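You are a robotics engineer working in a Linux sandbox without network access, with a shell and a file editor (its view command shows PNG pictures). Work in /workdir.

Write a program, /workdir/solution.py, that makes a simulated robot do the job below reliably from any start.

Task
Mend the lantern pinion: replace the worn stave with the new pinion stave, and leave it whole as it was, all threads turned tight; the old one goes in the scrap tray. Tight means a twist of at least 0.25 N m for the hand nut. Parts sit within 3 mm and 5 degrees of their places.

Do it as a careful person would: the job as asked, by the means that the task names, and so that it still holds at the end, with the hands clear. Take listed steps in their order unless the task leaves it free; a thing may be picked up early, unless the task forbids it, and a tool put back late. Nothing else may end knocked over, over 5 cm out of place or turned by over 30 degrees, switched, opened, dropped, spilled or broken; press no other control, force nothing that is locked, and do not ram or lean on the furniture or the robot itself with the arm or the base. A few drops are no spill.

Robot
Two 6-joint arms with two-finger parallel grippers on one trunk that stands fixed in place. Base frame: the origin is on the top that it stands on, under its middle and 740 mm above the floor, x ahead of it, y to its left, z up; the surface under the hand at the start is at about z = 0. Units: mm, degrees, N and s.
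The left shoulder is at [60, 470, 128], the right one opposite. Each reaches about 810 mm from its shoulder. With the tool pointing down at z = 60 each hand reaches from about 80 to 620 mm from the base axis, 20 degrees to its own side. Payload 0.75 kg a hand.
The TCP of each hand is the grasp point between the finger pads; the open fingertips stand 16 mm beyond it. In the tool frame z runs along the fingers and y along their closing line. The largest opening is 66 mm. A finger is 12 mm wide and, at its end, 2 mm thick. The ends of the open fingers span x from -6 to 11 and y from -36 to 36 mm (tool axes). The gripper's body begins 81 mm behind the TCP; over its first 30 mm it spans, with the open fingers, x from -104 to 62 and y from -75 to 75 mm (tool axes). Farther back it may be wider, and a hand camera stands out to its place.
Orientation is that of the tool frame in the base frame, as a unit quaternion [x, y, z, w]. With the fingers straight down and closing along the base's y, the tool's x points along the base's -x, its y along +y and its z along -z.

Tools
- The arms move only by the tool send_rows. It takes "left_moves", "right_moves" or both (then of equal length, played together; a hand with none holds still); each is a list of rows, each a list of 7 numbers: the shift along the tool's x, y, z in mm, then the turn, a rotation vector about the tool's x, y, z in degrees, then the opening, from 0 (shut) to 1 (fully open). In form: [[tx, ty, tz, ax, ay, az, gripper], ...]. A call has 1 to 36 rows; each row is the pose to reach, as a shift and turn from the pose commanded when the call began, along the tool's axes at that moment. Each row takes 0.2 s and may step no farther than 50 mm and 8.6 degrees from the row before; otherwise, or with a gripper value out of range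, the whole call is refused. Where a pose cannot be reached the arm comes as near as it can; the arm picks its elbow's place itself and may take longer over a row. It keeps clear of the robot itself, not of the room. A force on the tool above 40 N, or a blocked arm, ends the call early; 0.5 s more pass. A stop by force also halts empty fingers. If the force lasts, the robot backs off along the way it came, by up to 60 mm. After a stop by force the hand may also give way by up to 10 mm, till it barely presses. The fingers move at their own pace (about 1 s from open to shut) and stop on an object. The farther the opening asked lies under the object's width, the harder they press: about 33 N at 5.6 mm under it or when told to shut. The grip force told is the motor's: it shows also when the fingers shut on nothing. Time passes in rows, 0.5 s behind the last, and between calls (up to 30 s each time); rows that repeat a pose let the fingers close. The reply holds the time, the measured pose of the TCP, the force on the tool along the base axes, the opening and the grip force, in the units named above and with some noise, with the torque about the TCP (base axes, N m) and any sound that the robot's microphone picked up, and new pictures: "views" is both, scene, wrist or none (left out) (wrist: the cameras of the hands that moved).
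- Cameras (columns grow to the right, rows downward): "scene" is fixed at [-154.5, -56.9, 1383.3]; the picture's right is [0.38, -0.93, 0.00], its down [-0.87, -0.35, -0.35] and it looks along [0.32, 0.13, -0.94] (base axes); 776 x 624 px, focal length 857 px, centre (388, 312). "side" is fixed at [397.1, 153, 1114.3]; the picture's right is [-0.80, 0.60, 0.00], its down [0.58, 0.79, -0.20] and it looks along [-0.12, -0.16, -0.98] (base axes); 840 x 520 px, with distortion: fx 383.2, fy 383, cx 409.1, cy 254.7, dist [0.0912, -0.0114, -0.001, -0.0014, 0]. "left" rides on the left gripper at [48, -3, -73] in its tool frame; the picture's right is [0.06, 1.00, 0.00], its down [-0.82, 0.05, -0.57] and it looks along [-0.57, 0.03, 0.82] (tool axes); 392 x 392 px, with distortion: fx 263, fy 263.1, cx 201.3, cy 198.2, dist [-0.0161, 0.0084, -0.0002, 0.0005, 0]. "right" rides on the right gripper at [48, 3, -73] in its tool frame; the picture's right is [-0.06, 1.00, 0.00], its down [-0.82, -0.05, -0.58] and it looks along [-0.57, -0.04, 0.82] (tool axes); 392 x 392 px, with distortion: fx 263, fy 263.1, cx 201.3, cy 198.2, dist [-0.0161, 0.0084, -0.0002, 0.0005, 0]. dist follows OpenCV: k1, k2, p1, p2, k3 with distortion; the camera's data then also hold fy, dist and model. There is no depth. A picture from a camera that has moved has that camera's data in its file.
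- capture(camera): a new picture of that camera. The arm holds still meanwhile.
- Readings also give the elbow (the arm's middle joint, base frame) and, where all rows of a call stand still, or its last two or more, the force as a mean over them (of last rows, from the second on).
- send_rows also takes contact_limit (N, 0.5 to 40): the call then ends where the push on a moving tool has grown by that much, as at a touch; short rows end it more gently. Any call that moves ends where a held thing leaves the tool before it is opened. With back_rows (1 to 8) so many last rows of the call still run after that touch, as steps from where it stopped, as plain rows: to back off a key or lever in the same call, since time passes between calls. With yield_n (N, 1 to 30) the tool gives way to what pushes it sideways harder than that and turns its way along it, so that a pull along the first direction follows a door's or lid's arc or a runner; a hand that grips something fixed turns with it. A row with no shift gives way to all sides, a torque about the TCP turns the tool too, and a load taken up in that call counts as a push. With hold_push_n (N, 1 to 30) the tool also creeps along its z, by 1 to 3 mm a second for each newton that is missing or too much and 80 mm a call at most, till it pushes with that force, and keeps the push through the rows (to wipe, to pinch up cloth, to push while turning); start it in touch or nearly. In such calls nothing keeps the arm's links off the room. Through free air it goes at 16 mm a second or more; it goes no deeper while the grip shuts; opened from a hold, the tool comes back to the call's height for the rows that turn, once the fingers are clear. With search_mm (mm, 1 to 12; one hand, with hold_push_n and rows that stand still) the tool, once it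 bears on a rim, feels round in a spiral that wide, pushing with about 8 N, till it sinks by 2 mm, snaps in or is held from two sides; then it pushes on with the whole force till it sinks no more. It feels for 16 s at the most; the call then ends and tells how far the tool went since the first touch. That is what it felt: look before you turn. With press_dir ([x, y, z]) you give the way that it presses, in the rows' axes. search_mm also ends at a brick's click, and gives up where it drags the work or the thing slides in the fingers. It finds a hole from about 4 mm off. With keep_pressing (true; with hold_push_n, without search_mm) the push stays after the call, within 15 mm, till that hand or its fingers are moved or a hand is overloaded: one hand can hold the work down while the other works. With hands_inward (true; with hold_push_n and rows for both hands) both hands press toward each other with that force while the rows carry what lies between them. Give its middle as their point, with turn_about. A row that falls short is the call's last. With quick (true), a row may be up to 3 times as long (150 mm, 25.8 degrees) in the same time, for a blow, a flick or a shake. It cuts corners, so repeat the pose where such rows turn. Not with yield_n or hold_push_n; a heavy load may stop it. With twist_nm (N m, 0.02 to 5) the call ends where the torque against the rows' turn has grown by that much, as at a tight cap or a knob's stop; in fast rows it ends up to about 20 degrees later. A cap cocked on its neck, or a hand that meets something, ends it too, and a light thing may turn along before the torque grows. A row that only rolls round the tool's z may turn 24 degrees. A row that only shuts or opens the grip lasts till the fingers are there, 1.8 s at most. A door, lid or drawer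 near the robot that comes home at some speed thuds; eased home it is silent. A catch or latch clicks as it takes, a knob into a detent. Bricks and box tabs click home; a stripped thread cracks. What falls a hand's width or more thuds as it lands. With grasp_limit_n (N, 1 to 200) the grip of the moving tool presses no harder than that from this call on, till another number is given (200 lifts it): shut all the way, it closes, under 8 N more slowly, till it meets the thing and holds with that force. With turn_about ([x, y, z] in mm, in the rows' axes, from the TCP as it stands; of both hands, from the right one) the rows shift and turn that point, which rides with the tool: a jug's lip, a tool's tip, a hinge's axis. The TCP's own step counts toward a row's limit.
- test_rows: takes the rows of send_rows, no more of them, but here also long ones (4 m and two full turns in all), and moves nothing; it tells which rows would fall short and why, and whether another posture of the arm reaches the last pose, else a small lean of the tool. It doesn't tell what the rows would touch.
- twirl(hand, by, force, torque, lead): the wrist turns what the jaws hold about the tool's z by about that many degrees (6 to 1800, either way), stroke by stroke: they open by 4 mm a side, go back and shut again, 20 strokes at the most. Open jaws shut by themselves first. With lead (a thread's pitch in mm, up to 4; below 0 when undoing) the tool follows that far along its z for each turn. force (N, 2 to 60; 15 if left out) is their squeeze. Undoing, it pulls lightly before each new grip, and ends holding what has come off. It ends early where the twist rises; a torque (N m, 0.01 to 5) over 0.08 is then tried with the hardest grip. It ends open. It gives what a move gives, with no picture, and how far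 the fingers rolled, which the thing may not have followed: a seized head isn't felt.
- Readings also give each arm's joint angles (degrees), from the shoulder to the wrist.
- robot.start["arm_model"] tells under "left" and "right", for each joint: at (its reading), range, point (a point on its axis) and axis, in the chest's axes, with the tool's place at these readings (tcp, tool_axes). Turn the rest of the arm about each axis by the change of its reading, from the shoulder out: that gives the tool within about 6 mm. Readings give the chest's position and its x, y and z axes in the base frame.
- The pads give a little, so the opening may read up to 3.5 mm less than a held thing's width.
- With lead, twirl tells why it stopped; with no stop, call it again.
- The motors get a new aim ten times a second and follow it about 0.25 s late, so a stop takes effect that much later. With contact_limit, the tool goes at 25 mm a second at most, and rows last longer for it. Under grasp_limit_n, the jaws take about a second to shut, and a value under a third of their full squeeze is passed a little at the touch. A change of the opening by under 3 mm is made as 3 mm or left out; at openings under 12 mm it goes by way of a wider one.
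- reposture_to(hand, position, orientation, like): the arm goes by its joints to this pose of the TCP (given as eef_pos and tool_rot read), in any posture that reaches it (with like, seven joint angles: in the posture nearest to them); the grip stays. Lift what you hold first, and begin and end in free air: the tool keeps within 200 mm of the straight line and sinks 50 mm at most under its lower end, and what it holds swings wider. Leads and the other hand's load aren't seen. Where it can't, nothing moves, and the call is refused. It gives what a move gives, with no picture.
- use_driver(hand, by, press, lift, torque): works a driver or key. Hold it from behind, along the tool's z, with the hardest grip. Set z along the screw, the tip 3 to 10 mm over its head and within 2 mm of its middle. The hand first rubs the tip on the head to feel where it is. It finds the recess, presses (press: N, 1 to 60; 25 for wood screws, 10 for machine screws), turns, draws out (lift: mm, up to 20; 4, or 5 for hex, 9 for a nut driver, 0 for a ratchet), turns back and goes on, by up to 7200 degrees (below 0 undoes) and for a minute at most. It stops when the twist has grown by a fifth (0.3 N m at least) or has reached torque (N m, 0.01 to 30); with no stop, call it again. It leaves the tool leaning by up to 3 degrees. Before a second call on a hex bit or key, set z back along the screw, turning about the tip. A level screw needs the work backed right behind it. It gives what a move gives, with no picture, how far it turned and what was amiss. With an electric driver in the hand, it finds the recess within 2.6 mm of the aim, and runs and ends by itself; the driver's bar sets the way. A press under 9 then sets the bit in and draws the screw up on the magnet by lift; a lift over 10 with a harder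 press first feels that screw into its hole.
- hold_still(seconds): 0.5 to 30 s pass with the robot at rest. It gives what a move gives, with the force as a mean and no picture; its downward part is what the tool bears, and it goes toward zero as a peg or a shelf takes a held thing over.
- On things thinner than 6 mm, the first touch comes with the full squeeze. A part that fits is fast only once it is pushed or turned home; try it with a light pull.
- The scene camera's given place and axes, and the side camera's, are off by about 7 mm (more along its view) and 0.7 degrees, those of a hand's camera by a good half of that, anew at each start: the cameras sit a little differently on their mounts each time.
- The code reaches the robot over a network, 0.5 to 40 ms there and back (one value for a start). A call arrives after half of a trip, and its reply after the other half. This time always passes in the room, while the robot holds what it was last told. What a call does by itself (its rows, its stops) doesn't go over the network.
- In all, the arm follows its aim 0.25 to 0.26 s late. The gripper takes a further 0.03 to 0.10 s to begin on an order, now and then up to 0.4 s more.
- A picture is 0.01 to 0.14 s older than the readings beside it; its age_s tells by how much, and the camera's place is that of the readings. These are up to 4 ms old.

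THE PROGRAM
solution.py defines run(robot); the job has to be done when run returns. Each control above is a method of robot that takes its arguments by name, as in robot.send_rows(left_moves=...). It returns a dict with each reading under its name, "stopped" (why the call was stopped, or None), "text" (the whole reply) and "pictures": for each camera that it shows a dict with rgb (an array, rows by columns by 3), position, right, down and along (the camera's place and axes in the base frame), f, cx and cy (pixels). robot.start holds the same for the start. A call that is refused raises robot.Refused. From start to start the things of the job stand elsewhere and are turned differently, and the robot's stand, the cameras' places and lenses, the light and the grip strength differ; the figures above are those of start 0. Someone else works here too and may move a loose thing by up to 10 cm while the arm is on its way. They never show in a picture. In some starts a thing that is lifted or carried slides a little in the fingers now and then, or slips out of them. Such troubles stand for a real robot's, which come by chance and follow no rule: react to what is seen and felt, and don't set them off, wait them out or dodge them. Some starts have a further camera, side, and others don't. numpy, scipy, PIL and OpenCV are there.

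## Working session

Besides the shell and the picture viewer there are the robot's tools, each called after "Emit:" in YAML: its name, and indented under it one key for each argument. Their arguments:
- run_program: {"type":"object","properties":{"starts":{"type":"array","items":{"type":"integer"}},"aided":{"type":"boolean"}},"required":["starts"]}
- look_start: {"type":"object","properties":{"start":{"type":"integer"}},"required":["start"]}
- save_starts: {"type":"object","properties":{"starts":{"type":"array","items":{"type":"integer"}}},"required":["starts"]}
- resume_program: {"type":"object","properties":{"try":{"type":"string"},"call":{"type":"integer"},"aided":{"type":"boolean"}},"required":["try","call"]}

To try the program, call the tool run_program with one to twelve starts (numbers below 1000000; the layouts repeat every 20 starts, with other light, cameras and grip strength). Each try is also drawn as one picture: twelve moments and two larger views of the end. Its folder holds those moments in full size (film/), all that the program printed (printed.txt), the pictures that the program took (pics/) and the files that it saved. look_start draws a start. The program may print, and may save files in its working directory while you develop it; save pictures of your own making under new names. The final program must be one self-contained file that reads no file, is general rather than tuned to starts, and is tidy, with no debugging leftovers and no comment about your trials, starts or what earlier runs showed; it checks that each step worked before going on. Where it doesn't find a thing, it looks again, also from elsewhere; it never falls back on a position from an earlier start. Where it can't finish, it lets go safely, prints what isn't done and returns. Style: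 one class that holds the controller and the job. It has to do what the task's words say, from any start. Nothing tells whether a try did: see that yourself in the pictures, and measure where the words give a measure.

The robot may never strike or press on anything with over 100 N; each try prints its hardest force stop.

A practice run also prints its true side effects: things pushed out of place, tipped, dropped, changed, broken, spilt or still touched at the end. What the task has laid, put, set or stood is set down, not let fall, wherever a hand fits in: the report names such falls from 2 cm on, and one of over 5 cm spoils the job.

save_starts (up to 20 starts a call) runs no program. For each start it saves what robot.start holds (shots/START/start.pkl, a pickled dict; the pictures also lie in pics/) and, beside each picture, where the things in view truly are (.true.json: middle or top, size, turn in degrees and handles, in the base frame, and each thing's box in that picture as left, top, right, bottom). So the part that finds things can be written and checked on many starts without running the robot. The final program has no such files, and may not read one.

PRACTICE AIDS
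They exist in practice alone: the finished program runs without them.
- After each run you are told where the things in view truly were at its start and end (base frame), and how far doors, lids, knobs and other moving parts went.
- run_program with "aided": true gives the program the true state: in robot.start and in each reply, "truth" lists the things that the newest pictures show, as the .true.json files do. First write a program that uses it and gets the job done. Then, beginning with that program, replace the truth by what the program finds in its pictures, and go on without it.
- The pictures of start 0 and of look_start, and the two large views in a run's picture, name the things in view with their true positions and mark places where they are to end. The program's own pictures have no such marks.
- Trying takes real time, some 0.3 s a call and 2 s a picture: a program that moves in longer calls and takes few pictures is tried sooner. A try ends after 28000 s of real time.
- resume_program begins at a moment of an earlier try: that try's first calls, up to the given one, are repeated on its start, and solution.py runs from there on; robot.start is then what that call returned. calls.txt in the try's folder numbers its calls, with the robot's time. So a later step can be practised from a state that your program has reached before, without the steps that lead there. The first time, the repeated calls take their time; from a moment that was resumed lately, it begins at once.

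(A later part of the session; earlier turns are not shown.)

```bash
cd /workdir; ls; wc -l src/*.py; cat solution.py; cat harness.py; cat dev.py; cat ed.py; cat lg.sh
```

```text
__pycache__
big.py
bundle.pkl
bundle.py
bundle2.py
calib_model.py
caltest.py
chk.py
dev.py
ed.py
edit1.py
err.pkl
err1.py
err2.py
exp.py
fing1.py
fing2.py
fing3.py
harness.py
kin.py
lagfit.py
lg.sh
montage.py
old
ov.py
pics
plot.py
probe4.py
runs
shapefit.py
shots
sid.py
sid2.py
sid3.py
sid4.py
sid5.py
solution.py
src
start0
t1.py
t2.py
t3.py
t4.py
t5.py
t6.py
t7.py
t8.py
view
   85 src/a_geo.py
  381 src/b_vis.py
  127 src/c_parts.py
  203 src/d_arm.py
  157 src/e_robot.py
  113 src/f_see.py
  111 src/g_plan.py
  155 src/h_handle.py
  101 src/i_job.py
 1433 total
import sys; sys.path.insert(0,'/workdir')
from harness import *
def run(robot):
    s=Dev(robot); c=[t for t in robot.start['truth'] if t['name']=='top disc'][0]['centre']
    s.furnish(upright(c[0],c[1],0)); P=s.parts
    s.learn_arms(); s.keep_room(P['top disc']); s.mark('learnt')
    for n in('thread cap','hand nut','washer','top disc'):
        s.remove(P[n]); s.mark(n.split()[-1]+'_off')
    s.find_worn(); s.scrap(P['worn stave']); s.mark('scrapped')
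    s.mount(s.arms[1],P['new stave'],s.socket,[74],61); s.mark('new')
    s.mount(s.main,P['top disc'],NONE,[SHAFT_TOP,TENON_TOP],134); s.mark('disc_on')
    s.mount(s.main,P['washer'],NONE,[SHAFT_TOP],168); s.mark('washer_on')
    s.mount(s.main,P['hand nut'],NONE,[SHAFT_TOP],THREAD_TOP); s.mark('nut_on')
"""dev harness: logging, overlays, checkpoints"""
from dev import *
import traceback
class Spy:
    def __init__(s,robot,job): s.r=robot; s.job=job; s.start=robot.start; s.Refused=robot.Refused
    def __getattr__(s,n):
        def f(**a):
            j=s.job; j.calls+=1; r=getattr(s.r,n)(**a)
            if r.get('truth') and r.get('pictures'):
                j.truth=r['truth']
            if r.get('stopped') or 'hold_push_n' in a or 'sound' in r['text'].lower() or 'heard' in r['text']:
                j.note(n,{k:v for k,v in a.items() if 'moves' not in k},' | '.join(l for l in r['text'].split('\n') if not any(x in l for x in('_eef','_tool_rot','joint','elbow','chest','moment'))))
            return r
        return f
class Dev(PinionMender):
    calls=0; nk=0
    def __init__(self,robot): super().__init__(Spy(robot,self))
    def note(self,*w):
        with open('log.txt','a') as f: f.write(f"[{self.calls} {self.reply.get('t',0):.0f}s] "+' '.join(str(x) for x in w)+'\n')
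        if w[0] in('held','part'): self.tru(w[1])
    def tru(self,name):
        p=self.parts.get(name); tn={'washer':'thick washer','new stave':'pinion stave'}.get(name,name)
        c=[t for t in getattr(self,'truth',[]) if t['name']==tn and 'centre' in t]
        T=p.T if p.T is not None else next((self.tool(a)@p.in_hand for a in self.arms if a.held is p),None)
        if c and T is not None:
            m=apply(T,UP*p.height/2); t=min(c,key=lambda t:np.linalg.norm(m-t['centre']))
            with open('log.txt','a') as f: f.write(f"      true {t['centre']} yaw {t.get('yaw')} tilt {t.get('tilt')}\n")
    def keep(self,name,pic,items):
        os.makedirs('ov',exist_ok=True); self.nk+=1; b=f'ov/{self.calls:04d}_{self.nk:03d}_{name}'
        cv2.imwrite(b+'.jpg',overlay(pic,items,2 if pic.size[0]<500 else 1,text=f'{self.calls} {name}'),[1,90])
        pickle.dump((dict(rgb=pic.rgb,f=pic.f,centre=pic.centre,dist=pic.dist,eye=pic.eye,blind=pic.blind,solids=pic.solids),
            {k:(p.T,getattr(p,'in_hand',None)) for k,p in self.parts.items()},self.stand,{a.hand:(self.tool(a),a.width) for a in self.arms},[it[1] for it in items]),open(b+'.pkl','wb'))
    def mark(self,name):
        d={k:v for k,v in self.__dict__.items() if k!='robot'}
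        pickle.dump(d,open(f'mark_{name}.pkl','wb')); self.note('MARK',name,'call',self.calls); print('MARK',name,self.calls)
    @classmethod
    def load(cls,robot,run,name):
        s=cls.__new__(cls); s.__dict__.update(pickle.load(open(glob.glob(f'/workdir/runs/{run}_*/mark_{name}.pkl')[0],'rb'))); s.robot=Spy(robot,s)
        for p in s.parts.values(): p.__dict__.update(vars(KINDS[p.kind]))
        return s
def repic(d):
    pic=picture(dict(rgb=d['rgb'],f=d['f'][0],fy=d['f'][1],cx=d['centre'][0]+.5,cy=d['centre'][1]+.5,dist=d['dist'],position=d['eye'][:3,3],right=d['eye'][:3,0],down=d['eye'][:3,1],along=d['eye'][:3,2]))
    pic.blind=d['blind']; pic.solids=d.get('solids',[]); return pic
import sys,pickle,glob,json,time,os
_src='\n\n'.join(open(_f).read().strip('\n')+'\n' for _f in sorted(glob.glob('/workdir/src/[a-z]_*.py')))
_p=f'/tmp/built_{abs(hash(_src))%10**8}.py'; open(_p,'w').write(_src); exec(compile(_src,_p,'exec'))
np.set_printoptions(precision=2,suppress=True,linewidth=200)
def overlay(pic,items,scale=2.5,crop=None,text=None,blind=False):
    rgb=pic.rgb.copy()
    if blind: rgb[pic.blind>0,2]=np.maximum(rgb[pic.blind>0,2],110)
    im=cv2.resize(rgb,None,fx=scale,fy=scale,interpolation=cv2.INTER_CUBIC)[:,:,::-1].copy()
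    cols=[(0,255,0),(255,0,255),(255,255,0),(0,255,255),(0,0,255)]
    for k,it in enumerate(items):
        idx,pts,px,nr=lay(pic,it[0],it[1],it[2] if len(it)>2 else ())
        for p in px: cv2.circle(im,tuple(np.round(((p+0.5)*scale-0.5)*16).astype(int)),int(16*1.1),cols[k%5],-1,cv2.LINE_AA,4)
    if crop is not None:
        a=[int(c*scale) for c in crop]; im=im[max(a[1],0):a[3],max(a[0],0):a[2]].copy()
    if text: cv2.putText(im,text,(4,14),0,0.5,(0,255,255),1,cv2.LINE_AA)
    return im
def grid(ims,out='/workdir/view/m.png',cols=3):
    h=max(i.shape[0] for i in ims); w=max(i.shape[1] for i in ims); rows=(len(ims)+cols-1)//cols
    W=np.zeros((rows*h,cols*w,3),np.uint8)
    for k,i in enumerate(ims): W[(k//cols)*h:(k//cols)*h+i.shape[0],(k%cols)*w:(k%cols)*w+i.shape[1]]=i
    cv2.imwrite(out,W)
def stand_true(i):
    t=json.load(open(f'/workdir/shots/{i%20}/pics/000_scene.true.json'))
    c=[x for x in t['things'] if x['name']=='top disc'][0]['centre']; return upright(c[0],c[1],0)
"""rep(file, old, new): exact, unique replacement in src files"""
import glob
def rep(old,new,count=1):
    hits=[f for f in glob.glob('/workdir/src/[a-z]_*.py') if old in open(f).read()]
    assert len(hits)==1,(len(hits),old[:60])
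    s=open(hits[0]).read(); assert count==0 or s.count(old)==count,(s.count(old),old[:60])
    open(hits[0],'w').write(s.replace(old,new))
def redef(name,new,indent=''):
    """replaces a whole function or method"""
    import re
    head=f'\n{indent}def {name}('
    hits=[f for f in glob.glob('/workdir/src/[a-z]_*.py') if head in '\n'+open(f).read()]
    assert len(hits)==1,(hits,name)
    s='\n'+open(hits[0]).read(); a=s.index(head)+1
    m=re.compile(r'\n+(?= {0,%d}\S)'%len(indent)).search(s,a); b=m.start() if m else len(s.rstrip('\n'))
    s=s[:a]+new.strip('\n')+s[b:] if new.strip() else s[:a]+s[b:].lstrip('\n')
    open(hits[0],'w').write(s[1:])
def meth(name,new): redef(name,new,'    ')
#!/bin/bash
# lg.sh RUN from to [pattern to drop]
awk -F'[[ ]' -v a=${2:-0} -v b=${3:-99999} '/^\[/{k=$2} k>=a && k<=b' runs/$1_*/log.txt | grep -v "  steer\|  lag${4:+\\|$4}" | sed 's/left_contact_force.*right_grip_force: [0-9.]* |//' | cut -c1-${W:-170}
```

```bash
cd /workdir; cat src/a_geo.py src/b_vis.py
```

```text
import functools
from types import SimpleNamespace as Record

import cv2
import numpy as np
from scipy.spatial.transform import Rotation

cv2.setNumThreads(1)

UP = np.array([0.0, 0.0, 1.0])
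NONE = np.zeros(3)
Trouble = RuntimeError


# ---------------------------------------------------------------- poses (4 x 4, mm)

def unit(v):
    v = np.asarray(v, float)
    return v / (np.linalg.norm(v, axis=-1, keepdims=True) + 1e-12)


def skew(v):
    return np.array([[0, -v[2], v[1]], [v[2], 0, -v[0]], [-v[1], v[0], 0.0]])


def turn(rotvec):
    return cv2.Rodrigues(np.asarray(rotvec, float))[0]


def rotvec(R):
    return Rotation.from_matrix(R).as_rotvec()


def pose(p=NONE, R=None):
    T = np.eye(4)
    T[:3, 3] = p
    if R is not None:
        T[:3, :3] = R
    return T


def upright(x, y, z, yaw=0.0):
    return pose([x, y, z], turn(UP * yaw))


def inv(T):
    return pose(-T[:3, :3].T @ T[:3, 3], T[:3, :3].T)


def apply(T, points):
    return np.asarray(points, float) @ T[:3, :3].T + T[:3, 3]


def step(d):
    """The pose for a shift and a rotation vector."""
    return pose(d[:3], turn(d[3:]))


def gap(A, B):
    """Shift and rotation vector that lead from A to B, in A's axes."""
    D = inv(A) @ B
    return np.r_[D[:3, 3], rotvec(D[:3, :3])]


def adjoint(T):
    R = T[:3, :3]
    return np.block([[R, skew(T[:3, 3]) @ R], [np.zeros((3, 3)), R]])


def yaw_of(T):
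    return np.arctan2(T[1, 0], T[0, 0])


def tilt_of(T):
    """Degrees between a pose's z and the vertical."""
    return np.degrees(np.arccos(min(1.0, abs(T[2, 2]))))


def wrap(angle, period=2 * np.pi):
    return (angle + period / 2) % period - period / 2


def spread(mm, degrees):
    """Standard deviations of a pose as a 6 x 6 factor; each argument is one number or three."""
    return np.diag(np.r_[np.ones(3) * mm, np.radians(np.ones(3) * degrees)])
# ---------------------------------------------------------------- shapes

# How the colour changes across an edge, from outside to inside.
DARK = np.array([-0.6, -0.4, 0.0])
LIGHT = -DARK
WARM = np.array([1.0, -0.6, -0.4])
RED = np.array([1.0, -1.0, 0.0])
ANY = NONE


def edge(points, tangents, key, radius=0.0, front=NONE, back=NONE, tag=0):
    """Rows of edge points: place, tangent (the inside lies to its left), radius of rounding, colour
    key, a face that must be turned to the camera, one that must be turned away, and a tag."""
    rows = np.zeros((len(points), 17))
    rows[:, 0:3], rows[:, 3:6], rows[:, 6] = points, unit(tangents), radius
    rows[:, 7:10], rows[:, 10:13], rows[:, 13:16], rows[:, 16] = key, front, back, tag
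    return rows


def line(a, b, n, key, **more):
    a, b = np.asarray(a, float), np.asarray(b, float)
    return edge(a + np.outer((np.arange(n) + 0.5) / n, b - a), b - a, key, **more)


def spokes(n, start=0.5):
    a = (np.arange(n) + start) * 2 * np.pi / n
    return np.c_[np.cos(a), np.sin(a), np.zeros(n)]


def ring(centre, r, n, key, side=0, face=UP, **more):
    """A level circle; side 1 keeps the half whose wall is seen and -1 the other half."""
    out = spokes(n)
    return edge(np.asarray(centre) + r * out, np.cross(face, out), key, front=face, back=-side * out, **more)


def foot(centre, r, n, key, face=UP, **more):
    """The far end of a round wall, where the wall is seen."""
    out = spokes(n)
    return edge(np.asarray(centre) + r * out, np.cross(face, out), key, front=out, back=-face, **more)


def sides(z0, z1, r, n, key, **more):
    """The outline of an upright cylinder."""
    return np.vstack([line(UP * z0, UP * z1, n, key, radius=r, **more), line(UP * z1, UP * z0, n, key, radius=r, **more)])


def block(x, y, hx, hy, z0, z1, pitch, key, radius=0.0, crease=None, feet=True, tag=0):
    """The outline of a box with rounded edges, and the creases of its top."""
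    corners = np.array([[1, -1], [1, 1], [-1, 1], [-1, -1], [1, -1]]) * [hx - radius, hy - radius] + [x, y]
    top, low, rows = UP * (z1 - radius), UP * (z0 + radius), []
    for a, b in zip(corners, corners[1:]):
        along = unit(np.r_[b - a, 0])
        out = np.cross(along, UP)
        a, b = np.r_[a, 0] + 2 * along, np.r_[b, 0] - 2 * along
        n = max(2, round(np.linalg.norm(b - a) / pitch))
        rows.append(line(a + top, b + top, n, key, radius=radius, front=UP, back=out, tag=tag))
        if feet:
            rows.append(line(a + low, b + low, n, key, radius=radius, front=out, tag=tag + 1))
        if crease is not None:
            rows.append(line(a + top, b + top, n, crease, front=UP, back=-out, tag=tag + 2))
    return np.vstack(rows)


def cylinder(z0, z1, r):
    return np.eye(4), z0, z1, r, None


def box(x, y, z0, z1, hx, hy):
    return pose([x, y, 0]), z0, z1, hx, hy


def shape(edges=(), solids=()):
    return Record(edges=np.vstack([np.zeros((0, 17)), *edges]), solids=list(solids))


def placed(thing, T, edges=True):
    """The shape as it stands at T; without its edges it only hides other things."""
    rows = thing.edges.copy() if edges else thing.edges[:0].copy()
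    rows[:, 0:3] = apply(T, rows[:, 0:3])
    for k in (3, 10, 13):
        rows[:, k:k + 3] = rows[:, k:k + 3] @ T[:3, :3].T
    return shape([rows], [(T @ solid[0], *solid[1:]) for solid in thing.solids])


def joined(things):
    return shape([thing.edges for thing in things], [solid for thing in things for solid in thing.solids])


def outline(thing, eye):
    """The edge points as they lie for a camera at eye, and which of them face it."""
    e = thing.edges
    d = e[:, 0:3] - eye
    across = d - np.sum(d * e[:, 3:6], 1, keepdims=True) * e[:, 3:6]
    s = np.minimum(e[:, 6:7] / np.linalg.norm(across, axis=1, keepdims=True), 1)
    points = e[:, 0:3] + e[:, 6:7] * (unit(np.cross(d, e[:, 3:6])) * np.sqrt(1 - s * s) - s * unit(across))
    return points, (np.sum(d * e[:, 10:13], 1) <= 0) & (np.sum(d * e[:, 13:16], 1) >= 0)


def hidden(solids, eye, points, grow):
    """Which points lie behind the solids, grown by so much, for a camera at eye."""
    behind = np.zeros(len(points), bool)
    for T, z0, z1, a, b in solids:
        o, d = (eye - T[:3, 3]) @ T[:3, :3], (points - eye) @ T[:3, :3]
        d = np.where(np.abs(d) < 1e-9, 1e-9, d)
        ends = (np.array([z0 - grow, z1 + grow]) - o[2]) / d[:, 2:3]
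        first, last = np.maximum(ends.min(1), 0), np.minimum(ends.max(1), 1)
        if b is None:
            A, B = np.sum(d[:, :2] ** 2, 1), d[:, :2] @ o[:2]
            root = np.sqrt(np.maximum(B * B - A * (o[:2] @ o[:2] - (a + grow) ** 2), 0))
            first, last = np.maximum(first, (-B - root) / A), np.minimum(last, (-B + root) / A)
        else:
            for k, half in enumerate((a + grow, b + grow)):
                ends = (np.array([-half, half]) - o[k]) / d[:, k:k + 1]
                first, last = np.maximum(first, ends.min(1)), np.minimum(last, ends.max(1))
        behind |= first < last
    return behind


def distances(solid, points):
    T, z0, z1, a, b = solid
    p = (points - T[:3, 3]) @ T[:3, :3]
    level = np.hypot(p[:, :1], p[:, 1:2]) - a if b is None else np.abs(p[:, :2]) - [a, b]
    d = np.hstack([level, np.maximum(z0 - p[:, 2:], p[:, 2:] - z1)])
    return np.linalg.norm(np.maximum(d, 0), axis=1) + np.minimum(d.max(1), 0)


def clearance(solids, points, most=40.0):
    """The least distance of the points from the solids, up to most; below 0 if one lies inside."""
    for solid in solids:
        if distances(solid, points[::23]).min() < most + 60:
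            most = min(most, distances(solid, points).min())
    return most


def girth(thing):
    return max(solid[3] for solid in thing.solids)


def skin(thing):
    """Points all over a round shape."""
    return np.vstack([apply(T, r * spokes(6 + int(r) // 2) + UP * z)
                      for T, z0, z1, r, _ in thing.solids for z in np.linspace(z0, z1, 2 + int(z1 - z0) // 12)])


# ---------------------------------------------------------------- pictures

def picture(data):
    rgb = np.asarray(data["rgb"])
    axes = np.array([data["right"], data["down"], data["along"]], float).T
    return Record(rgb=rgb, image=cv2.GaussianBlur(rgb.astype(np.float32), (0, 0), 0.7),
                  size=np.array(rgb.shape[1::-1]), f=np.array([data["f"], data.get("fy", data["f"])], float),
                  centre=np.array([data["cx"], data["cy"]], float) - 0.5,
                  dist=np.array(data.get("dist", np.zeros(5)), float),
                  eye=pose(data["position"], Rotation.from_matrix(axes).as_matrix()),
                  blind=np.zeros(rgb.shape[:2], np.uint8), solids=[], slopes={})


def project(pic, points):
    """Pixels of points that are given in the camera's frame."""
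    xy = points[..., :2] / np.maximum(points[..., 2:], 1.0)
    k1, k2, p1, p2, k3 = pic.dist
    x, y = xy[..., 0], xy[..., 1]
    r2 = np.minimum(x * x + y * y, 3.0)
    g = 1 + r2 * (k1 + r2 * (k2 + r2 * k3))
    bent = np.stack([x * g + 2 * p1 * x * y + p2 * (r2 + 2 * x * x),
                     y * g + p1 * (r2 + 2 * y * y) + 2 * p2 * x * y], -1)
    return bent * pic.f + pic.centre


def spot(pic, pixels, z):
    """Where the rays through these pixels come down to the height z."""
    K = np.array([[pic.f[0], 0, pic.centre[0]], [0, pic.f[1], pic.centre[1]], [0, 0, 1]])
    xy = cv2.undistortPoints(np.asarray(pixels, float).reshape(-1, 1, 2), K, pic.dist).reshape(-1, 2)
    rays = np.c_[xy, np.ones(len(xy))] @ pic.eye[:3, :3].T
    return pic.eye[:3, 3] + rays * (z - pic.eye[2, 3]) / np.minimum(rays[:, 2:], -1e-3)


def shows(pic, pixels, margin=3):
    at = np.round(pixels).astype(int)
    inside = ((at >= margin) & (at < pic.size - margin)).all(-1)
    at = np.clip(at, 0, pic.size - 1)
    return inside & (pic.blind[at[..., 1], at[..., 0]] == 0)


def sample(pic, pixels):
    pixels = np.asarray(pixels, np.float32)
    out = cv2.remap(pic.image, pixels.reshape(len(pixels), -1, 2), None, cv2.INTER_LINEAR,
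                    borderMode=cv2.BORDER_REPLICATE)
    return out.reshape(pixels.shape[:-1] + (3,))


def lay(pic, thing, T, others=(), clip=True):
    """The edge points in sight of a shape at T: their numbers, places in the shape, pixels and outward
    normals. others are solids, in the same frame as T, that may stand in the way."""
    view = inv(pic.eye) @ T
    eye = inv(view)[:3, 3]
    points, ok = outline(thing, eye)
    ahead = apply(view, points)
    pixels = project(pic, ahead)
    ok &= ahead[:, 2] > 15
    if clip:
        ok &= shows(pic, pixels)
    index = np.flatnonzero(ok)
    index = index[~hidden(thing.solids, eye, points[index], -0.8)]
    index = index[~hidden([*others, *pic.solids], pic.eye[:3, 3], apply(T, points[index]), -0.4)]
    along = unit(project(pic, ahead[index] + 0.1 * thing.edges[index, 3:6] @ view[:3, :3].T) - pixels[index])
    return index, points[index], pixels[index], np.c_[-along[:, 1], along[:, 0]]


def crossings(pic, pixels, normals, keys, reach):
    """Up to three edges along each normal: how far out they lie and how strong they are."""
    offsets = np.arange(-reach - 1.5, reach + 1.51, 0.5)
    along = np.c_[normals[:, 1], -normals[:, 0]]
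    grid = pixels[:, None] + offsets[None, :, None] * normals[:, None]
    colour = sum(sample(pic, grid + s * along[:, None]) for s in (-1, 0, 1)) / 3
    change = (colour[:, :-4] - colour[:, 4:]) / 2
    keyed = np.einsum("nkc,nc->nk", change, keys)
    slope = np.where(keys.any(1)[:, None], keyed, np.linalg.norm(change, axis=2) / 1.7)
    left, mid, right = slope[:, :-2], slope[:, 1:-1], slope[:, 2:]
    level = 0.03 * colour[:, 3:-3].max(2) + 1.0
    strength = np.where((mid > left) & (mid >= right), mid / level, 0)
    place = offsets[3:-3] + 0.25 * (left - right) / np.minimum(left - 2 * mid + right, -1e-6)
    best = np.argsort(-strength, 1)[:, :3]
    return np.take_along_axis(place, best, 1), np.take_along_axis(strength, best, 1)


def matches(pic, thing, T, others, reach):
    """A shape's edge points in a picture, each with the picture's edges near it."""
    index, points, pixels, normals = lay(pic, thing, T, others)
    if len(index) < 4:
        return None
    places, strengths = crossings(pic, pixels, normals, thing.edges[index, 7:10], reach)
    return Record(pic=pic, index=index, points=points, pixels=pixels, normals=normals, places=places,
                  trust=np.where(strengths > 0.6, strengths / (strengths + 1.5), 0))


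def misfit(match, T, width):
    """How many pixels each point lies from its likeliest edge, its weight, and how it moves with the pose."""
    view = inv(match.pic.eye) @ T
    ahead = apply(view, match.points)
    miss = match.places - np.sum((project(match.pic, ahead) - match.pixels) * match.normals, 1)[:, None]
    weight = match.trust / (1 + (miss / width) ** 2) ** 2
    pick = np.arange(len(miss)), weight.argmax(1)
    n = match.normals * match.pic.f / ahead[:, 2:]
    push = np.c_[n, -np.sum(n * ahead[:, :2], 1) / ahead[:, 2]] @ view[:3, :3]
    match.pic.last = (match.index, match.points, miss[pick], weight[pick])  # DEV
    return miss[pick], weight[pick], np.c_[push, np.cross(match.points, push)]


def fit(pics, thing, T, doubt, others=(), reaches=(5, 3, 2), start=None):
    """Moves a shape from T (or from start, near it) onto the pictures' edges, within the doubt, a 6 x k
    factor in its own axes. Tells its pose, what the edges say of that pose, and how many agree."""
    moved = np.zeros(doubt.shape[1]) if start is None else start
    here = T @ step(doubt @ moved)
    for reach in reaches:
        found = [match for match in (matches(pic, thing, here, others, reach) for pic in pics) if match]
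        if not found:
            return Record(T=T, info=np.zeros((6, 6)), pull=np.zeros(6), seen=0, good=0, share=0.0, moved=0 * moved)
        for width in (0.8 * reach, 0.5 * reach, 0.4 * reach):
            miss, weight, J = map(np.concatenate, zip(*[misfit(match, here, width) for match in found]))
            weight = weight / (0.35 * reach) ** 2
            info, pull = J.T @ (J * weight[:, None]), J.T @ (miss * weight)
            change = np.linalg.solve(doubt.T @ info @ doubt + np.eye(len(moved)), doubt.T @ pull - moved)
            moved = moved + change
            here = T @ step(doubt @ moved)
            pull = pull - info @ doubt @ change
    good = (np.abs(miss) < 1.0) & (weight > 0)
    return Record(T=here, info=info, pull=pull, seen=len(good), good=int(good.sum()), share=good.mean(), moved=moved)


def agreement(pic, pixels, normals, keys, blur):
    """For edge points (one row for each trial), how well each lies on an edge of its kind: 0 to 1."""
    if blur not in pic.slopes:
        soft = cv2.GaussianBlur(pic.image, (0, 0), blur)
        level = (0.03 * soft.max(2, keepdims=True) + 1.0) / (0.6 + 0.5 * blur)
        pic.slopes[blur] = np.concatenate([cv2.Sobel(soft, -1, 1, 0, ksize=1) / 2 / level,
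                                           cv2.Sobel(soft, -1, 0, 1, ksize=1) / 2 / level], 2)
    at = np.clip(np.round(pixels).astype(int), 0, pic.size - 1)
    g = pic.slopes[blur][at[..., 1], at[..., 0]]
    nx, ny = normals[..., 0:1].astype(np.float32), normals[..., 1:2].astype(np.float32)
    across, along = -(g[..., :3] * nx + g[..., 3:] * ny), g[..., :3] * ny - g[..., 3:] * nx
    keyed, keys = keys.any(1), keys.astype(np.float32)
    a = np.where(keyed, np.sum(across * keys, -1), np.linalg.norm(across, axis=-1) / 1.7)
    b = np.where(keyed, np.abs(np.sum(along * keys, -1)), np.linalg.norm(along, axis=-1) / 1.7)
    a = np.maximum(a - b, 0)
    return a / (a + 1.5) * shows(pic, pixels)


def settle(pic, points, pixels, T, doubt):
    """How far along the doubt a shape has to go from T to bring these points to these pixels."""
    view, moved = inv(pic.eye) @ T, np.zeros(doubt.shape[1])
    for _ in range(3):
        here = project(pic, apply(view @ step(doubt @ moved), points))
        J = np.stack([(project(pic, apply(view @ step(doubt @ (moved + 0.01 * e)), points)) - here).ravel() * 100
                      for e in np.eye(len(moved))], 1)
        weight = 2.0 / len(points)
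        moved += np.linalg.solve(weight * J.T @ J + np.eye(len(moved)), weight * J.T @ (pixels - here).ravel() - moved)
    return moved


def search(pic, thing, T, doubt, reach, others=(), keep=4, rolls=(0,), scales=(1,)):
    """Like fit, but first tries the shape up to reach pixels away from where T puts it."""
    index, points, pixels, normals = lay(pic, thing, T, others, clip=False)
    near = (np.abs(pixels - pic.centre) < pic.centre + reach).all(1)
    chosen = np.flatnonzero(near)[::max(1, int(near.sum()) // 160)]
    if len(chosen) < 6:
        return fit([pic], thing, T, doubt, others)
    points, pixels, normals = points[chosen], pixels[chosen], normals[chosen]
    keys, middle = thing.edges[index[chosen], 7:10], pixels.mean(0)
    span = np.arange(-reach, reach + 1, 3.0)
    shifts = np.stack(np.meshgrid(span, span), -1).reshape(-1, 1, 2)
    trials = []
    for roll in rolls:
        R = turn(UP * np.radians(roll))[:2, :2]
        for scale in scales:
            moved = (pixels - middle) @ R.T * scale + middle + shifts
            score = agreement(pic, moved, normals @ R.T, keys, 1.8).sum(1)
            grid = score.reshape(len(span), -1).astype(np.float32)
            peaks = np.flatnonzero(grid >= cv2.dilate(grid, np.ones((3, 3))))
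            trials += [(score[k], moved[k]) for k in peaks[np.argsort(-score[peaks])[:keep]]]
    trials.sort(key=lambda trial: -trial[0])
    fits = [fit([pic], thing, T, doubt, others, start=settle(pic, points, goal, T, doubt)) for _, goal in trials[:keep]]
    return max(fits + [fit([pic], thing, T, doubt, others)], key=lambda found: found.good)


def scores(pic, thing, poses, blur=1.8, most=90):
    """How well the picture's edges bear out a shape at each of many poses."""
    e = thing.edges[::max(1, len(thing.edges) // most)]
    total = []
    for views in np.array_split(inv(pic.eye) @ poses, 1 + len(poses) // 1500):
        R = views[:, :3, :3].transpose(0, 2, 1).astype(np.float32)
        d, along, front, back = (e[:, k:k + 3].astype(np.float32) @ R for k in (0, 3, 10, 13))
        d += views[:, None, :3, 3]
        facing = (np.sum(d * front, 2) <= 0) & (np.sum(d * back, 2) >= 0) & (d[..., 2] > 15)
        if e[:, 6].any():
            d += e[:, 6:7] * unit(np.cross(d, along))
        pixels = project(pic, d)
        ahead = unit(project(pic, d + 0.1 * along) - pixels)
        agree = agreement(pic, pixels, ahead[..., ::-1] * [-1, 1], e[:, 7:10], blur)
        total.append(np.sum((agree - 0.12 * shows(pic, pixels)) * facing, 1))
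    return np.concatenate(total)


def peaks(score, poses, keep, apart):
    """The best of the poses, no two of them nearer to each other than apart."""
    marks, score, best = poses[:, :3, 3:] + poses[:, :3, :3] * 25, score.copy(), []
    while len(best) < keep and np.isfinite(score.max()):
        best.append(score.argmax())
        score[np.abs(marks - marks[best[-1]]).max((1, 2)) < apart] = -np.inf
    return poses[best]


def hunt(pics, thing, poses, doubt, others=(), keep=5, apart=2.0, blur=1.8):
    """Fits a shape from the most promising of many poses; tells the best fit."""
    score = sum(scores(pic, thing, poses, blur) for pic in pics)
    return max((fit(pics, thing, T, doubt, others) for T in peaks(score, poses, keep, apart)), key=merit)


def merit(found):
    return found.good - 0.5 * (found.seen - found.good)


def poses_of(*spans):
    """Poses for all combinations of shifts along x, y, z and turns about them, in degrees."""
    rows = lattice(*spans)
    poses = np.tile(np.eye(4), (len(rows), 1, 1))
    poses[:, :3, 3], poses[:, :3, :3] = rows[:, :3], Rotation.from_rotvec(rows[:, 3:], degrees=True).as_matrix()
    return poses


def products(A, B):
    return (A[:, None] @ B[None]).reshape(-1, 4, 4)


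def lattice(*spans):
    """All combinations of the values in the spans, one in each row."""
    return np.stack(np.meshgrid(*[np.atleast_1d(np.asarray(span, float)) for span in spans]), -1).reshape(-1, len(spans))


def around(reach, pitch):
    return np.arange(-(reach // pitch), reach // pitch + 1) * pitch
```

```bash
cd /workdir; cat src/c_parts.py src/d_arm.py
```

```text
# ---------------------------------------------------------------- the things (each about its own foot)

BOARD_TOP = 12.0
SHAFT_TOP = 206.0
TENON_TOP = 147.0
THREAD_TOP = 187.0
PITCH = 1.75
SOCKETS = 41.0 * spokes(6) + UP * 61.0
HOLDER_HOLES = np.array([[10.0, -205.1, BOARD_TOP], [10.0, -255.1, BOARD_TOP]]
                        + [[100.0, -280.4 + 50.1 * k, BOARD_TOP] for k in range(-2, 3)])


def lobes(z, face, key, side=0, wall=False, tag=0):
    """The hand nut's six lobes at one height: like ring, or with wall like foot."""
    out = spokes(72)
    wave = np.cos(6 * np.arctan2(out[:, 1], out[:, 0]))
    points = out * (17.9 + 1.7 * wave + 0.3 * wave ** 2)[:, None]
    along = unit(np.roll(points, -1, 0) - np.roll(points, 1, 0))
    normal = np.cross(along, UP)
    front, back = (normal, -face) if wall else (face, -side * normal)
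    return edge(points + UP * z, along * face[2], key, front=front, back=back, tag=tag)


STAND = shape(
    [block(0, 0, 75, 85, BOARD_TOP, 47.9, 6, WARM, radius=4.3, tag=1),
     *[ring([58.05 * a, 68.05 * b, 49.1], 5.6, 12, DARK, tag=4) for a in (-1, 1) for b in (-1, 1)],
     ring(UP * 72.5, 57.6, 64, LIGHT, side=1, tag=5), foot(UP * 61, 57.8, 64, DARK, tag=7),
     *[ring([x, y, 74], 6.15, 14, DARK, tag=6) for x, y, _ in SOCKETS],
     sides(80, 160, 8, 10, ANY, tag=51), sides(170, 203, 5.7, 8, ANY, tag=52)],
    [box(0, 0, BOARD_TOP, 47, 74.5, 84.5), cylinder(46, 60, 48), cylinder(60, 74, 57.5), cylinder(74, 165, 8),
     cylinder(165, SHAFT_TOP, 6)])
BOARD = shape(
    [block(10, -230.1, 16.9, 42.1, BOARD_TOP, 23.7, 8, WARM, crease=LIGHT, feet=False, tag=20),
     block(100, -280.4, 17.1, 117.2, BOARD_TOP, 23.7, 10, WARM, crease=LIGHT, feet=False, tag=24),
     *[ring([x, y, 23.7], 6.2, 10, DARK, tag=27) for x, y, _ in HOLDER_HOLES],
     block(54.3, 0, 174, 468, 0, BOARD_TOP, 20, -WARM, feet=False, tag=28)],
    [box(10, -230.1, BOARD_TOP, 23.7, 16.9, 42.1), box(100, -280.4, BOARD_TOP, 23.7, 17.1, 117.2)])
DISC = shape(
    [ring(UP * 15.3, 57.8, 80, LIGHT, side=1, tag=8), ring(UP * 16, 57.9, 80, WARM, side=-1, tag=9),
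     foot(UP * 1.2, 57.8, 48, DARK, tag=10), foot(UP * 14.6, 57.8, 48, DARK, face=-UP, tag=19),
     ring(UP * 1.2, 57.8, 48, LIGHT, side=1, face=-UP, tag=53),
     *[ring([x, y, 16], 6.15, 14, DARK, tag=11) for x, y, _ in SOCKETS],
     *[ring([x, y, 0], 6.15, 10, DARK, face=-UP, tag=42) for x, y, _ in SOCKETS],
     foot(UP * 16.1, 18.85, 32, DARK, tag=12), sides(18, 32, 18.85, 4, DARK, tag=13),
     ring(UP * 33.9, 18.85, 32, ANY, tag=17), ring(UP * 33.9, 8.4, 20, DARK, tag=18)],
    [cylinder(0, 16, 58), cylinder(16, 34, 19)])
WASHER = shape(
    [ring(UP * 8, 22, 48, ANY, tag=30), foot(NONE, 22, 40, ANY, tag=31), ring(UP * 8, 6.5, 16, ANY, tag=32),
     ring(NONE, 22, 48, ANY, face=-UP, tag=33), foot(UP * 8, 22, 40, ANY, face=-UP, tag=34), sides(1, 7, 22, 3, ANY, tag=35)],
    [cylinder(0, 8, 22)])
NUT = shape(
    [lobes(17.7, UP, ANY, side=-1, tag=36), lobes(17, UP, ANY, side=1, tag=37), lobes(4, UP, ANY, wall=True, tag=38),
     ring(UP * 17.6, 6.3, 16, ANY, tag=39), lobes(17.6, -UP, ANY, wall=True, tag=43), lobes(4, -UP, ANY, side=-1, tag=44)],
    [cylinder(0, 4, 12), cylinder(4, 18, 16.5)])
CAP = shape(
    [sides(1, 14, 11, 6, RED, tag=14), ring(UP * 15.5, 11, 24, RED, side=-1, tag=15), foot(NONE, 11, 24, RED, tag=16)],
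    [cylinder(0, 20, 11)])
STAVE = shape(
    [sides(15, 71, 8.45, 12, ANY, tag=40), sides(3, 12, 6, 3, ANY, tag=41), sides(74, 83, 6, 3, ANY, tag=41),
     foot(UP * 13, 8.45, 14, ANY, tag=46), ring(UP * 73, 8.45, 14, ANY, tag=47), ring(UP * 86, 4, 10, ANY, side=-1, tag=48),
     foot(UP * 86, 4, 10, ANY, face=-UP, tag=49), foot(NONE, 4, 10, ANY, tag=50)],
    [cylinder(2, 84, 6), cylinder(13, 73, 8.5)])
TRAY = shape(
    [*[line([a * 53.5, b * 66, 32], [a * 53.5, 0, 32], 10, ANY, tag=60) for a in (-1, 1) for b in (-1, 1)],
     *[line([a * 46, b * 73.5, 32], [0, b * 73.5, 32], 7, ANY, tag=60) for a in (-1, 1) for b in (-1, 1)],
     block(0, 0, 50.5, 70.5, 0, 5, 10, ANY, crease=ANY, feet=False, tag=61)],
    [*[box(a * 53.5, 0, 0, 31, 1.5, 75) for a in (-1, 1)], *[box(0, b * 73.5, 0, 31, 55, 1.5) for b in (-1, 1)]])
TRAY_FLOOR = 4.0
# What the hands keep clear of besides: the table, the robot's mast, and whatever stands behind the board.
TABLE = [box(0, 0, -50, 4, 2000, 2000), cylinder(0, 95, 58), box(-90, 0, 0, 900, 118, 30)]
BEYOND = shape([], [box(492, 0, 0, 330, 200, 600)])


def fingers(width):
    """The fingers' edges as the hand's camera sees them, in the tool's frame."""
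    rows = []
    for side in (1, -1):
        for a, b, n in (([-1.4, 0, 16], [7.4, 0, 16], 6), ([-18.4, 4.6, -30], [-2.3, 0.1, 14.6], 24),
                        ([8.3, 2.5, 14.6], [15.4, 17.6, -20], 20)):
            a, b = (np.array([a, b]) + [0, width / 2, 0]) * [1, side, 1]
            rows.append(line(b, a, n, DARK) if side > 0 else line(a, b, n, DARK))
    return shape(rows)


def hand_points(width):
    """Points all over the gripper at this opening, in the tool's frame."""
    points = []
    for back in (0, 4, 8, 13, 18, 24, 30, 38, 46, 54, 62, 70, 78, 86):
        xs = np.linspace(-2 - 0.37 * back, 8 + 0.24 * back, 3 + back // 12)
        ys = width / 2 + np.linspace(0.05 * back, 2.5 + 0.44 * back, 2 + back // 20)
        points += [[x, side * y, 16 - back] for x in xs for y in ys for side in (1, -1)]
    for low, high in (([-104, -75, -111], [62, 75, -81]), ([36, -24, -110], [84, 24, -62]), ([-45, -45, -230], [45, 45, -111])):
        grid = np.stack(np.meshgrid(*[np.linspace(a, b, 2 + (b - a) // 14) for a, b in zip(low, high)]), -1).reshape(-1, 3)
        points += list(grid[((grid == low) | (grid == high)).any(1)])
    return np.array(points, float)


def hand_shape(width):
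    """The gripper as solids, in the tool's frame."""
    solids = [box(-21, 0, -111, -81, 83, 75), box(60, 0, -110, -62, 24, 24), box(0, 0, -230, -111, 45, 45)]
    for near, far in ((0, 8), (8, 18), (18, 32), (32, 52), (52, 75), (75, 97)):
        solids += [box(3 - 0.065 * far, side * (width / 2 + 1.25 + 0.22 * far), 16 - far, 16 - near, 5 + 0.305 * far, 1.25 + 0.22 * far)
                   for side in (1, -1)]
    return shape([], solids)


# For each kind of part: its shape and height; the heights of its foot in the pinion and where it first
# meets the pinion; the height over its foot at which it is gripped, its width in the fingers and how wide
# they open for it; after how many degrees it looks the same (0 if round); and the hand's turns against it
# at which the grip is square.
KINDS = {
    "cap": Record(shape=CAP, height=20, seat=196, mouth=SHAFT_TOP, grip=11, width=20.5, opening=44, period=0,
                  squares=np.arange(22.5, 360, 45)),
    "nut": Record(shape=NUT, height=18, seat=176, mouth=SHAFT_TOP, grip=11, width=34, opening=56, period=60,
                  squares=np.arange(0, 360, 60)),
    "washer": Record(shape=WASHER, height=8, seat=168, mouth=SHAFT_TOP, grip=8.5, width=40, opening=64, period=0,
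                     squares=np.arange(22.5, 360, 45)),
    "disc": Record(shape=DISC, height=34, seat=134, mouth=SHAFT_TOP, grip=26, width=34.6, opening=58, period=60,
                   squares=np.arange(22.5, 360, 45)),
    "stave": Record(shape=STAVE, height=86, seat=61, mouth=74, grip=66, width=16, opening=29, period=0,
                    squares=np.arange(0, 360, 10)),
    "tray": Record(shape=TRAY, height=32, period=180),
}


def new_part(name, kind, T, mounted=False, landmark=False):
    return Record(name=name, kind=kind, T=T, mounted=mounted, landmark=landmark, in_hand=None, **vars(KINDS[kind]))
# ---------------------------------------------------------------- an arm's geometry

JOINTS = [0, 1, 3, 4, 5, 6]
FULL_OPENING = 66.0
PAD = np.array([3.0, 0.0, 10.0])
# What is unknown of an arm: joint offsets, joint sag, place of its foot, seat of its camera.
ARM_DOUBT = np.r_[np.radians([2, 1.2, 1.2, 3.5, 3.5, 3.5] + [0.5] * 6), 15, 15, 3, [4.5] * 3, np.radians([0.4] * 3)]
ARM_REST = np.r_[0.4, 0.4, 0.5, np.radians([0.1] * 3)]
SIGHT_FLOOR = np.r_[0.15, 0.15, 0.2, np.radians([0.08] * 3)]


def reading(reply, hand):
    return pose(reply[hand + "_eef_pos"], Rotation.from_quat(reply[hand + "_tool_rot"]).as_matrix())


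def new_arm(start, hand):
    told = start["arm_model"][hand]
    chest = pose(start["chest position"], Rotation.from_matrix(np.array(start["chest axes"]).T).as_matrix())
    mount = inv(reading(start, hand)) @ picture(start["pictures"][hand]).eye
    return Record(hand=hand, at=np.radians(told["at"])[JOINTS], range=np.radians(told["range"])[JOINTS],
                  points=apply(chest, np.array(told["point"])[JOINTS]),
                  axes=unit(np.array(told["axis"])[JOINTS]) @ chest[:3, :3].T,
                  tool=chest @ pose(told["tcp"], Rotation.from_matrix(np.array(told["tool_axes"]).T).as_matrix()),
                  mount=mount, errors=np.zeros(len(ARM_DOUBT)), errors_cov=np.diag(ARM_DOUBT ** 2),
                  sights=[], finger_sights=[], weights=np.zeros((0, 6)), held=None,
                  command=reading(start, hand), opening=FULL_OPENING)


def chain(arm, q):
    """The tool's pose at joint angles q, and the joints' points and axes."""
    T, points, axes = np.eye(4), np.zeros((6, 3)), np.zeros((6, 3))
    for j in range(6):
        points[j], axes[j] = apply(T, arm.points[j]), T[:3, :3] @ arm.axes[j]
        R = turn(arm.axes[j] * (q[j] - arm.at[j]))
        T = T @ pose(arm.points[j] - R @ arm.points[j], R)
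    return T @ arm.tool, points, axes


def jacobian(T, points, axes):
    """Shift and turn of the tool, in its own axes, for a turn of each joint."""
    return np.vstack([(np.cross(axes, T[:3, 3] - points) @ T[:3, :3]).T, (axes @ T[:3, :3]).T])


def model(arm, q):
    """The tool's pose at the read angles q with the errors known so far, and how it changes with them."""
    T, points, axes = chain(arm, q)
    ends = np.vstack([points, T[:3, 3]])
    weight = np.array([axes[j] @ np.cross(UP, ends[j + 1:].mean(0) - points[j]) for j in range(6)]) / 300
    T, points, axes = chain(arm, q + arm.errors[:6] + arm.errors[6:12] * weight)
    J = jacobian(T, points, axes)
    T[:3, 3] += arm.errors[12:15]
    return T, np.c_[J, J * weight, np.vstack([T[:3, :3].T, np.zeros((3, 3))]), np.zeros((6, 6))]


def camera_seat(arm):
    return arm.mount @ step(arm.errors[15:])


def likeness(arm, q, when=-1):
    """How near the posture q, at the time of the sight number when, is to each sight: 0 to 1."""
    apart = (np.array([sight.q for sight in arm.sights]).reshape(-1, 6) - q) / np.radians([20, 20, 35, 25, 35, 70])
    d = np.sqrt(3) * np.linalg.norm(apart, axis=1)
    order = np.arange(len(d))
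    return (1 + d) * np.exp(-d) * (0.6 + 0.4 * 0.6 ** np.abs(order - order[when:][:1]))


def true_pose(arm, q):
    return model(arm, q)[0] @ step(likeness(arm, q) @ arm.weights)


def camera_doubt(arm, q):
    """A 6 x 6 factor of what is unknown of the camera's pose at q, in the tool's axes."""
    J = model(arm, q)[1]
    J[:, 15:] = adjoint(camera_seat(arm))
    return np.linalg.cholesky(J @ arm.errors_cov @ J.T + np.diag((1.5 * ARM_REST) ** 2))


def calibrate(arm):
    """Finds the arm's errors from all sights; what is left over is kept for postures near each sight."""
    n = len(arm.sights)
    near = np.array([likeness(arm, sight.q, k) for k, sight in enumerate(arm.sights)]).reshape(n, n)
    for _ in range(3 if n < 4 else 1):
        seat = camera_seat(arm)
        across = adjoint(seat)
        info, pull = np.diag(ARM_DOUBT ** -2.0), -arm.errors / ARM_DOUBT ** 2
        for sight in arm.finger_sights:
            sure = np.linalg.inv(sight.cov)
            info[15:, 15:] += across.T @ sure @ across
            pull[15:] += across.T @ sure @ gap(np.eye(4), sight.eye @ inv(seat))
        J, miss = np.zeros((6 * n, len(ARM_DOUBT))), np.zeros(6 * n)
        noise = np.kron(near, np.diag(ARM_REST ** 2))
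        for k, sight in enumerate(arm.sights):
            rows = slice(6 * k, 6 * k + 6)
            T, J[rows] = model(arm, sight.q)
            J[rows, 15:], miss[rows] = across, gap(T, sight.eye @ inv(seat))
            noise[rows, rows] += sight.cov
        solved = np.linalg.solve(noise, np.c_[J, miss]) if n else np.zeros((0, len(ARM_DOUBT) + 1))
        arm.errors_cov = np.linalg.inv(info + J.T @ solved[:, :-1])
        change = arm.errors_cov @ (pull + J.T @ solved[:, -1])
        arm.errors = arm.errors + change
        arm.weights = (solved[:, -1] - solved[:, :-1] @ change).reshape(n, 6) * ARM_REST ** 2


def sight_of(found, T, tool, eye, q):
    """What a fit of a shape that truly stands at T tells of the camera's pose; tool and eye are as they
    were taken to be."""
    into = adjoint(inv(found.T) @ tool)
    loose = np.diag(np.r_[[20.0] * 3, np.radians([8.0] * 3)] ** -2)
    cov = np.linalg.inv(into.T @ found.info @ into + loose)
    rest = tool @ step(-cov @ into.T @ found.pull) @ inv(tool)
    return Record(q=q, eye=T @ inv(found.T) @ rest @ eye, cov=2 * cov + np.diag(SIGHT_FLOOR ** 2))


def angles_for(arm, goal, q, truly=True):
    """Joint angles near q that bring the tool to goal (truly, or as read), or None if there are none."""
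    q = np.array(q)
    weigh = np.r_[1, 1, 1, 200, 200, 200]
    for _ in range(40):
        if truly:
            T, J = model(arm, q)
            T, J = T @ step(likeness(arm, q) @ arm.weights), J[:, :6]
        else:
            T, points, axes = chain(arm, q)
            J = jacobian(T, points, axes)
        miss, J = gap(T, goal) * weigh, J * weigh[:, None]
        if np.abs(miss).max() < 0.02:
            return q
        change = np.linalg.solve(J.T @ J + 25 * np.eye(6), J.T @ miss)
        q = np.clip(q + change * min(1, 0.5 / np.abs(change).max()), *arm.range.T)
    return None


def read_angles(arm, reply):
    """The joint angles of a reply, sharpened by its pose of the tool."""
    q = np.radians(reply[arm.hand + "_joint angles"])[JOINTS]
    T, points, axes = chain(arm, q)
    weigh = np.r_[[1 / 0.1] * 3, [1 / 0.001] * 3]
    J = jacobian(T, points, axes) * weigh[:, None]
    return q + np.linalg.solve(J.T @ J + np.eye(6) / np.radians(0.06) ** 2, J.T @ (gap(T, reading(reply, arm.hand)) * weigh))


def blind_fingers(pic, tool, width):
    """Marks what the fingers hide of a hand's picture."""
    view = inv(pic.eye) @ tool
    finger = [[-2.4, -0.6, 16.8], [8.8, -0.6, 16.8], [8.8, 2.6, 16.8], [21, 29, -43], [21, 5, -43], [-31, 7, -62], [-31, 40, -62]]
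    slide = [[20, 14, -27], [20, 70, -27], [26, 70, -40], [26, 14, -40], [-31, 70, -62], [-31, 14, -62]]
    for side in (1, -1):
        for corners in (finger, slide):
            pixels = project(pic, apply(view, (np.array(corners) + [0, width / 2, 0]) * [1, side, 1]))
            cv2.fillConvexPoly(pic.blind, cv2.convexHull(np.round(pixels).astype(np.int32)), 1)


def tool_at(point, yaw, lean=0.0):
    """The tool with the middle of its pads at a point, its camera looking toward yaw, its tip leaning that way."""
    return pose(point, turn(UP * yaw) @ turn([0, np.pi - lean, 0])) @ pose(-PAD)


def heading(arm, point):
    return np.arctan2(point[1] - arm.points[0, 1], point[0] - arm.points[0, 0])


def raised(T, by):
    return pose(UP * by) @ T


def posture(arm, goal):
    """The plain posture, elbow up, for a true pose of the tool, or None if it is out of reach."""
    T, points, axes = chain(arm, np.zeros(6))
    upper, fore = points[2] - points[1], np.linalg.norm(points[4] - points[2])
    wrist = apply(goal, -UP * np.linalg.norm(T[:3, 3] - points[4])) - points[1]
    a, slant = np.linalg.norm(upper), np.arctan2(upper[0], upper[2])
    cosine = (wrist @ wrist - a * a - fore * fore) / (2 * a * fore)
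    if cosine > 1.05:
        return None
    bend = np.arccos(np.clip(cosine, -0.99, 0.99))
    reach = np.arctan2(np.hypot(*wrist[:2]), wrist[2]) - np.arctan2(fore * np.sin(bend), a + fore * np.cos(bend))
    q = np.r_[np.arctan2(wrist[1], wrist[0]) * np.sign(axes[0, 2]), reach - slant, bend + slant, 0, 0, 0]
    rest = chain(arm, q)[0][:3, :3].T @ goal[:3, :3]
    q[3:] = np.arctan2(rest[1, 2], rest[0, 2]), np.arccos(np.clip(rest[2, 2], -1, 1)), np.arctan2(rest[2, 1], -rest[2, 0])
    q[[3, 5]] *= np.sign(axes[[3, 5], 2])
    return angles_for(arm, goal, np.clip(q, *arm.range.T))


def ease(arm, goal):
    """How many degrees the joints keep from their limits at a pose, the elbow from being straight."""
    q = posture(arm, goal)
    if q is None:
        return -1.0
    return np.degrees(min((q - arm.range[:, 0]).min(), (arm.range[:, 1] - q).min(), q[2] - np.radians(14), q[4] - np.radians(15)))


def perch(arm, yaw):
    """A high pose near the arm's own foot."""
    return tool_at(arm.points[0] * [1, 1, 0] + [290 * np.cos(yaw), 290 * np.sin(yaw), 320], yaw, np.radians(10))


def facing(tool):
    """The yaw that tool_at was given."""
    return np.arctan2(-tool[0, 1], tool[1, 1])


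def lean_of(tool):
    return np.degrees(np.arctan2(-tool[2, 0], -tool[2, 2]))
```

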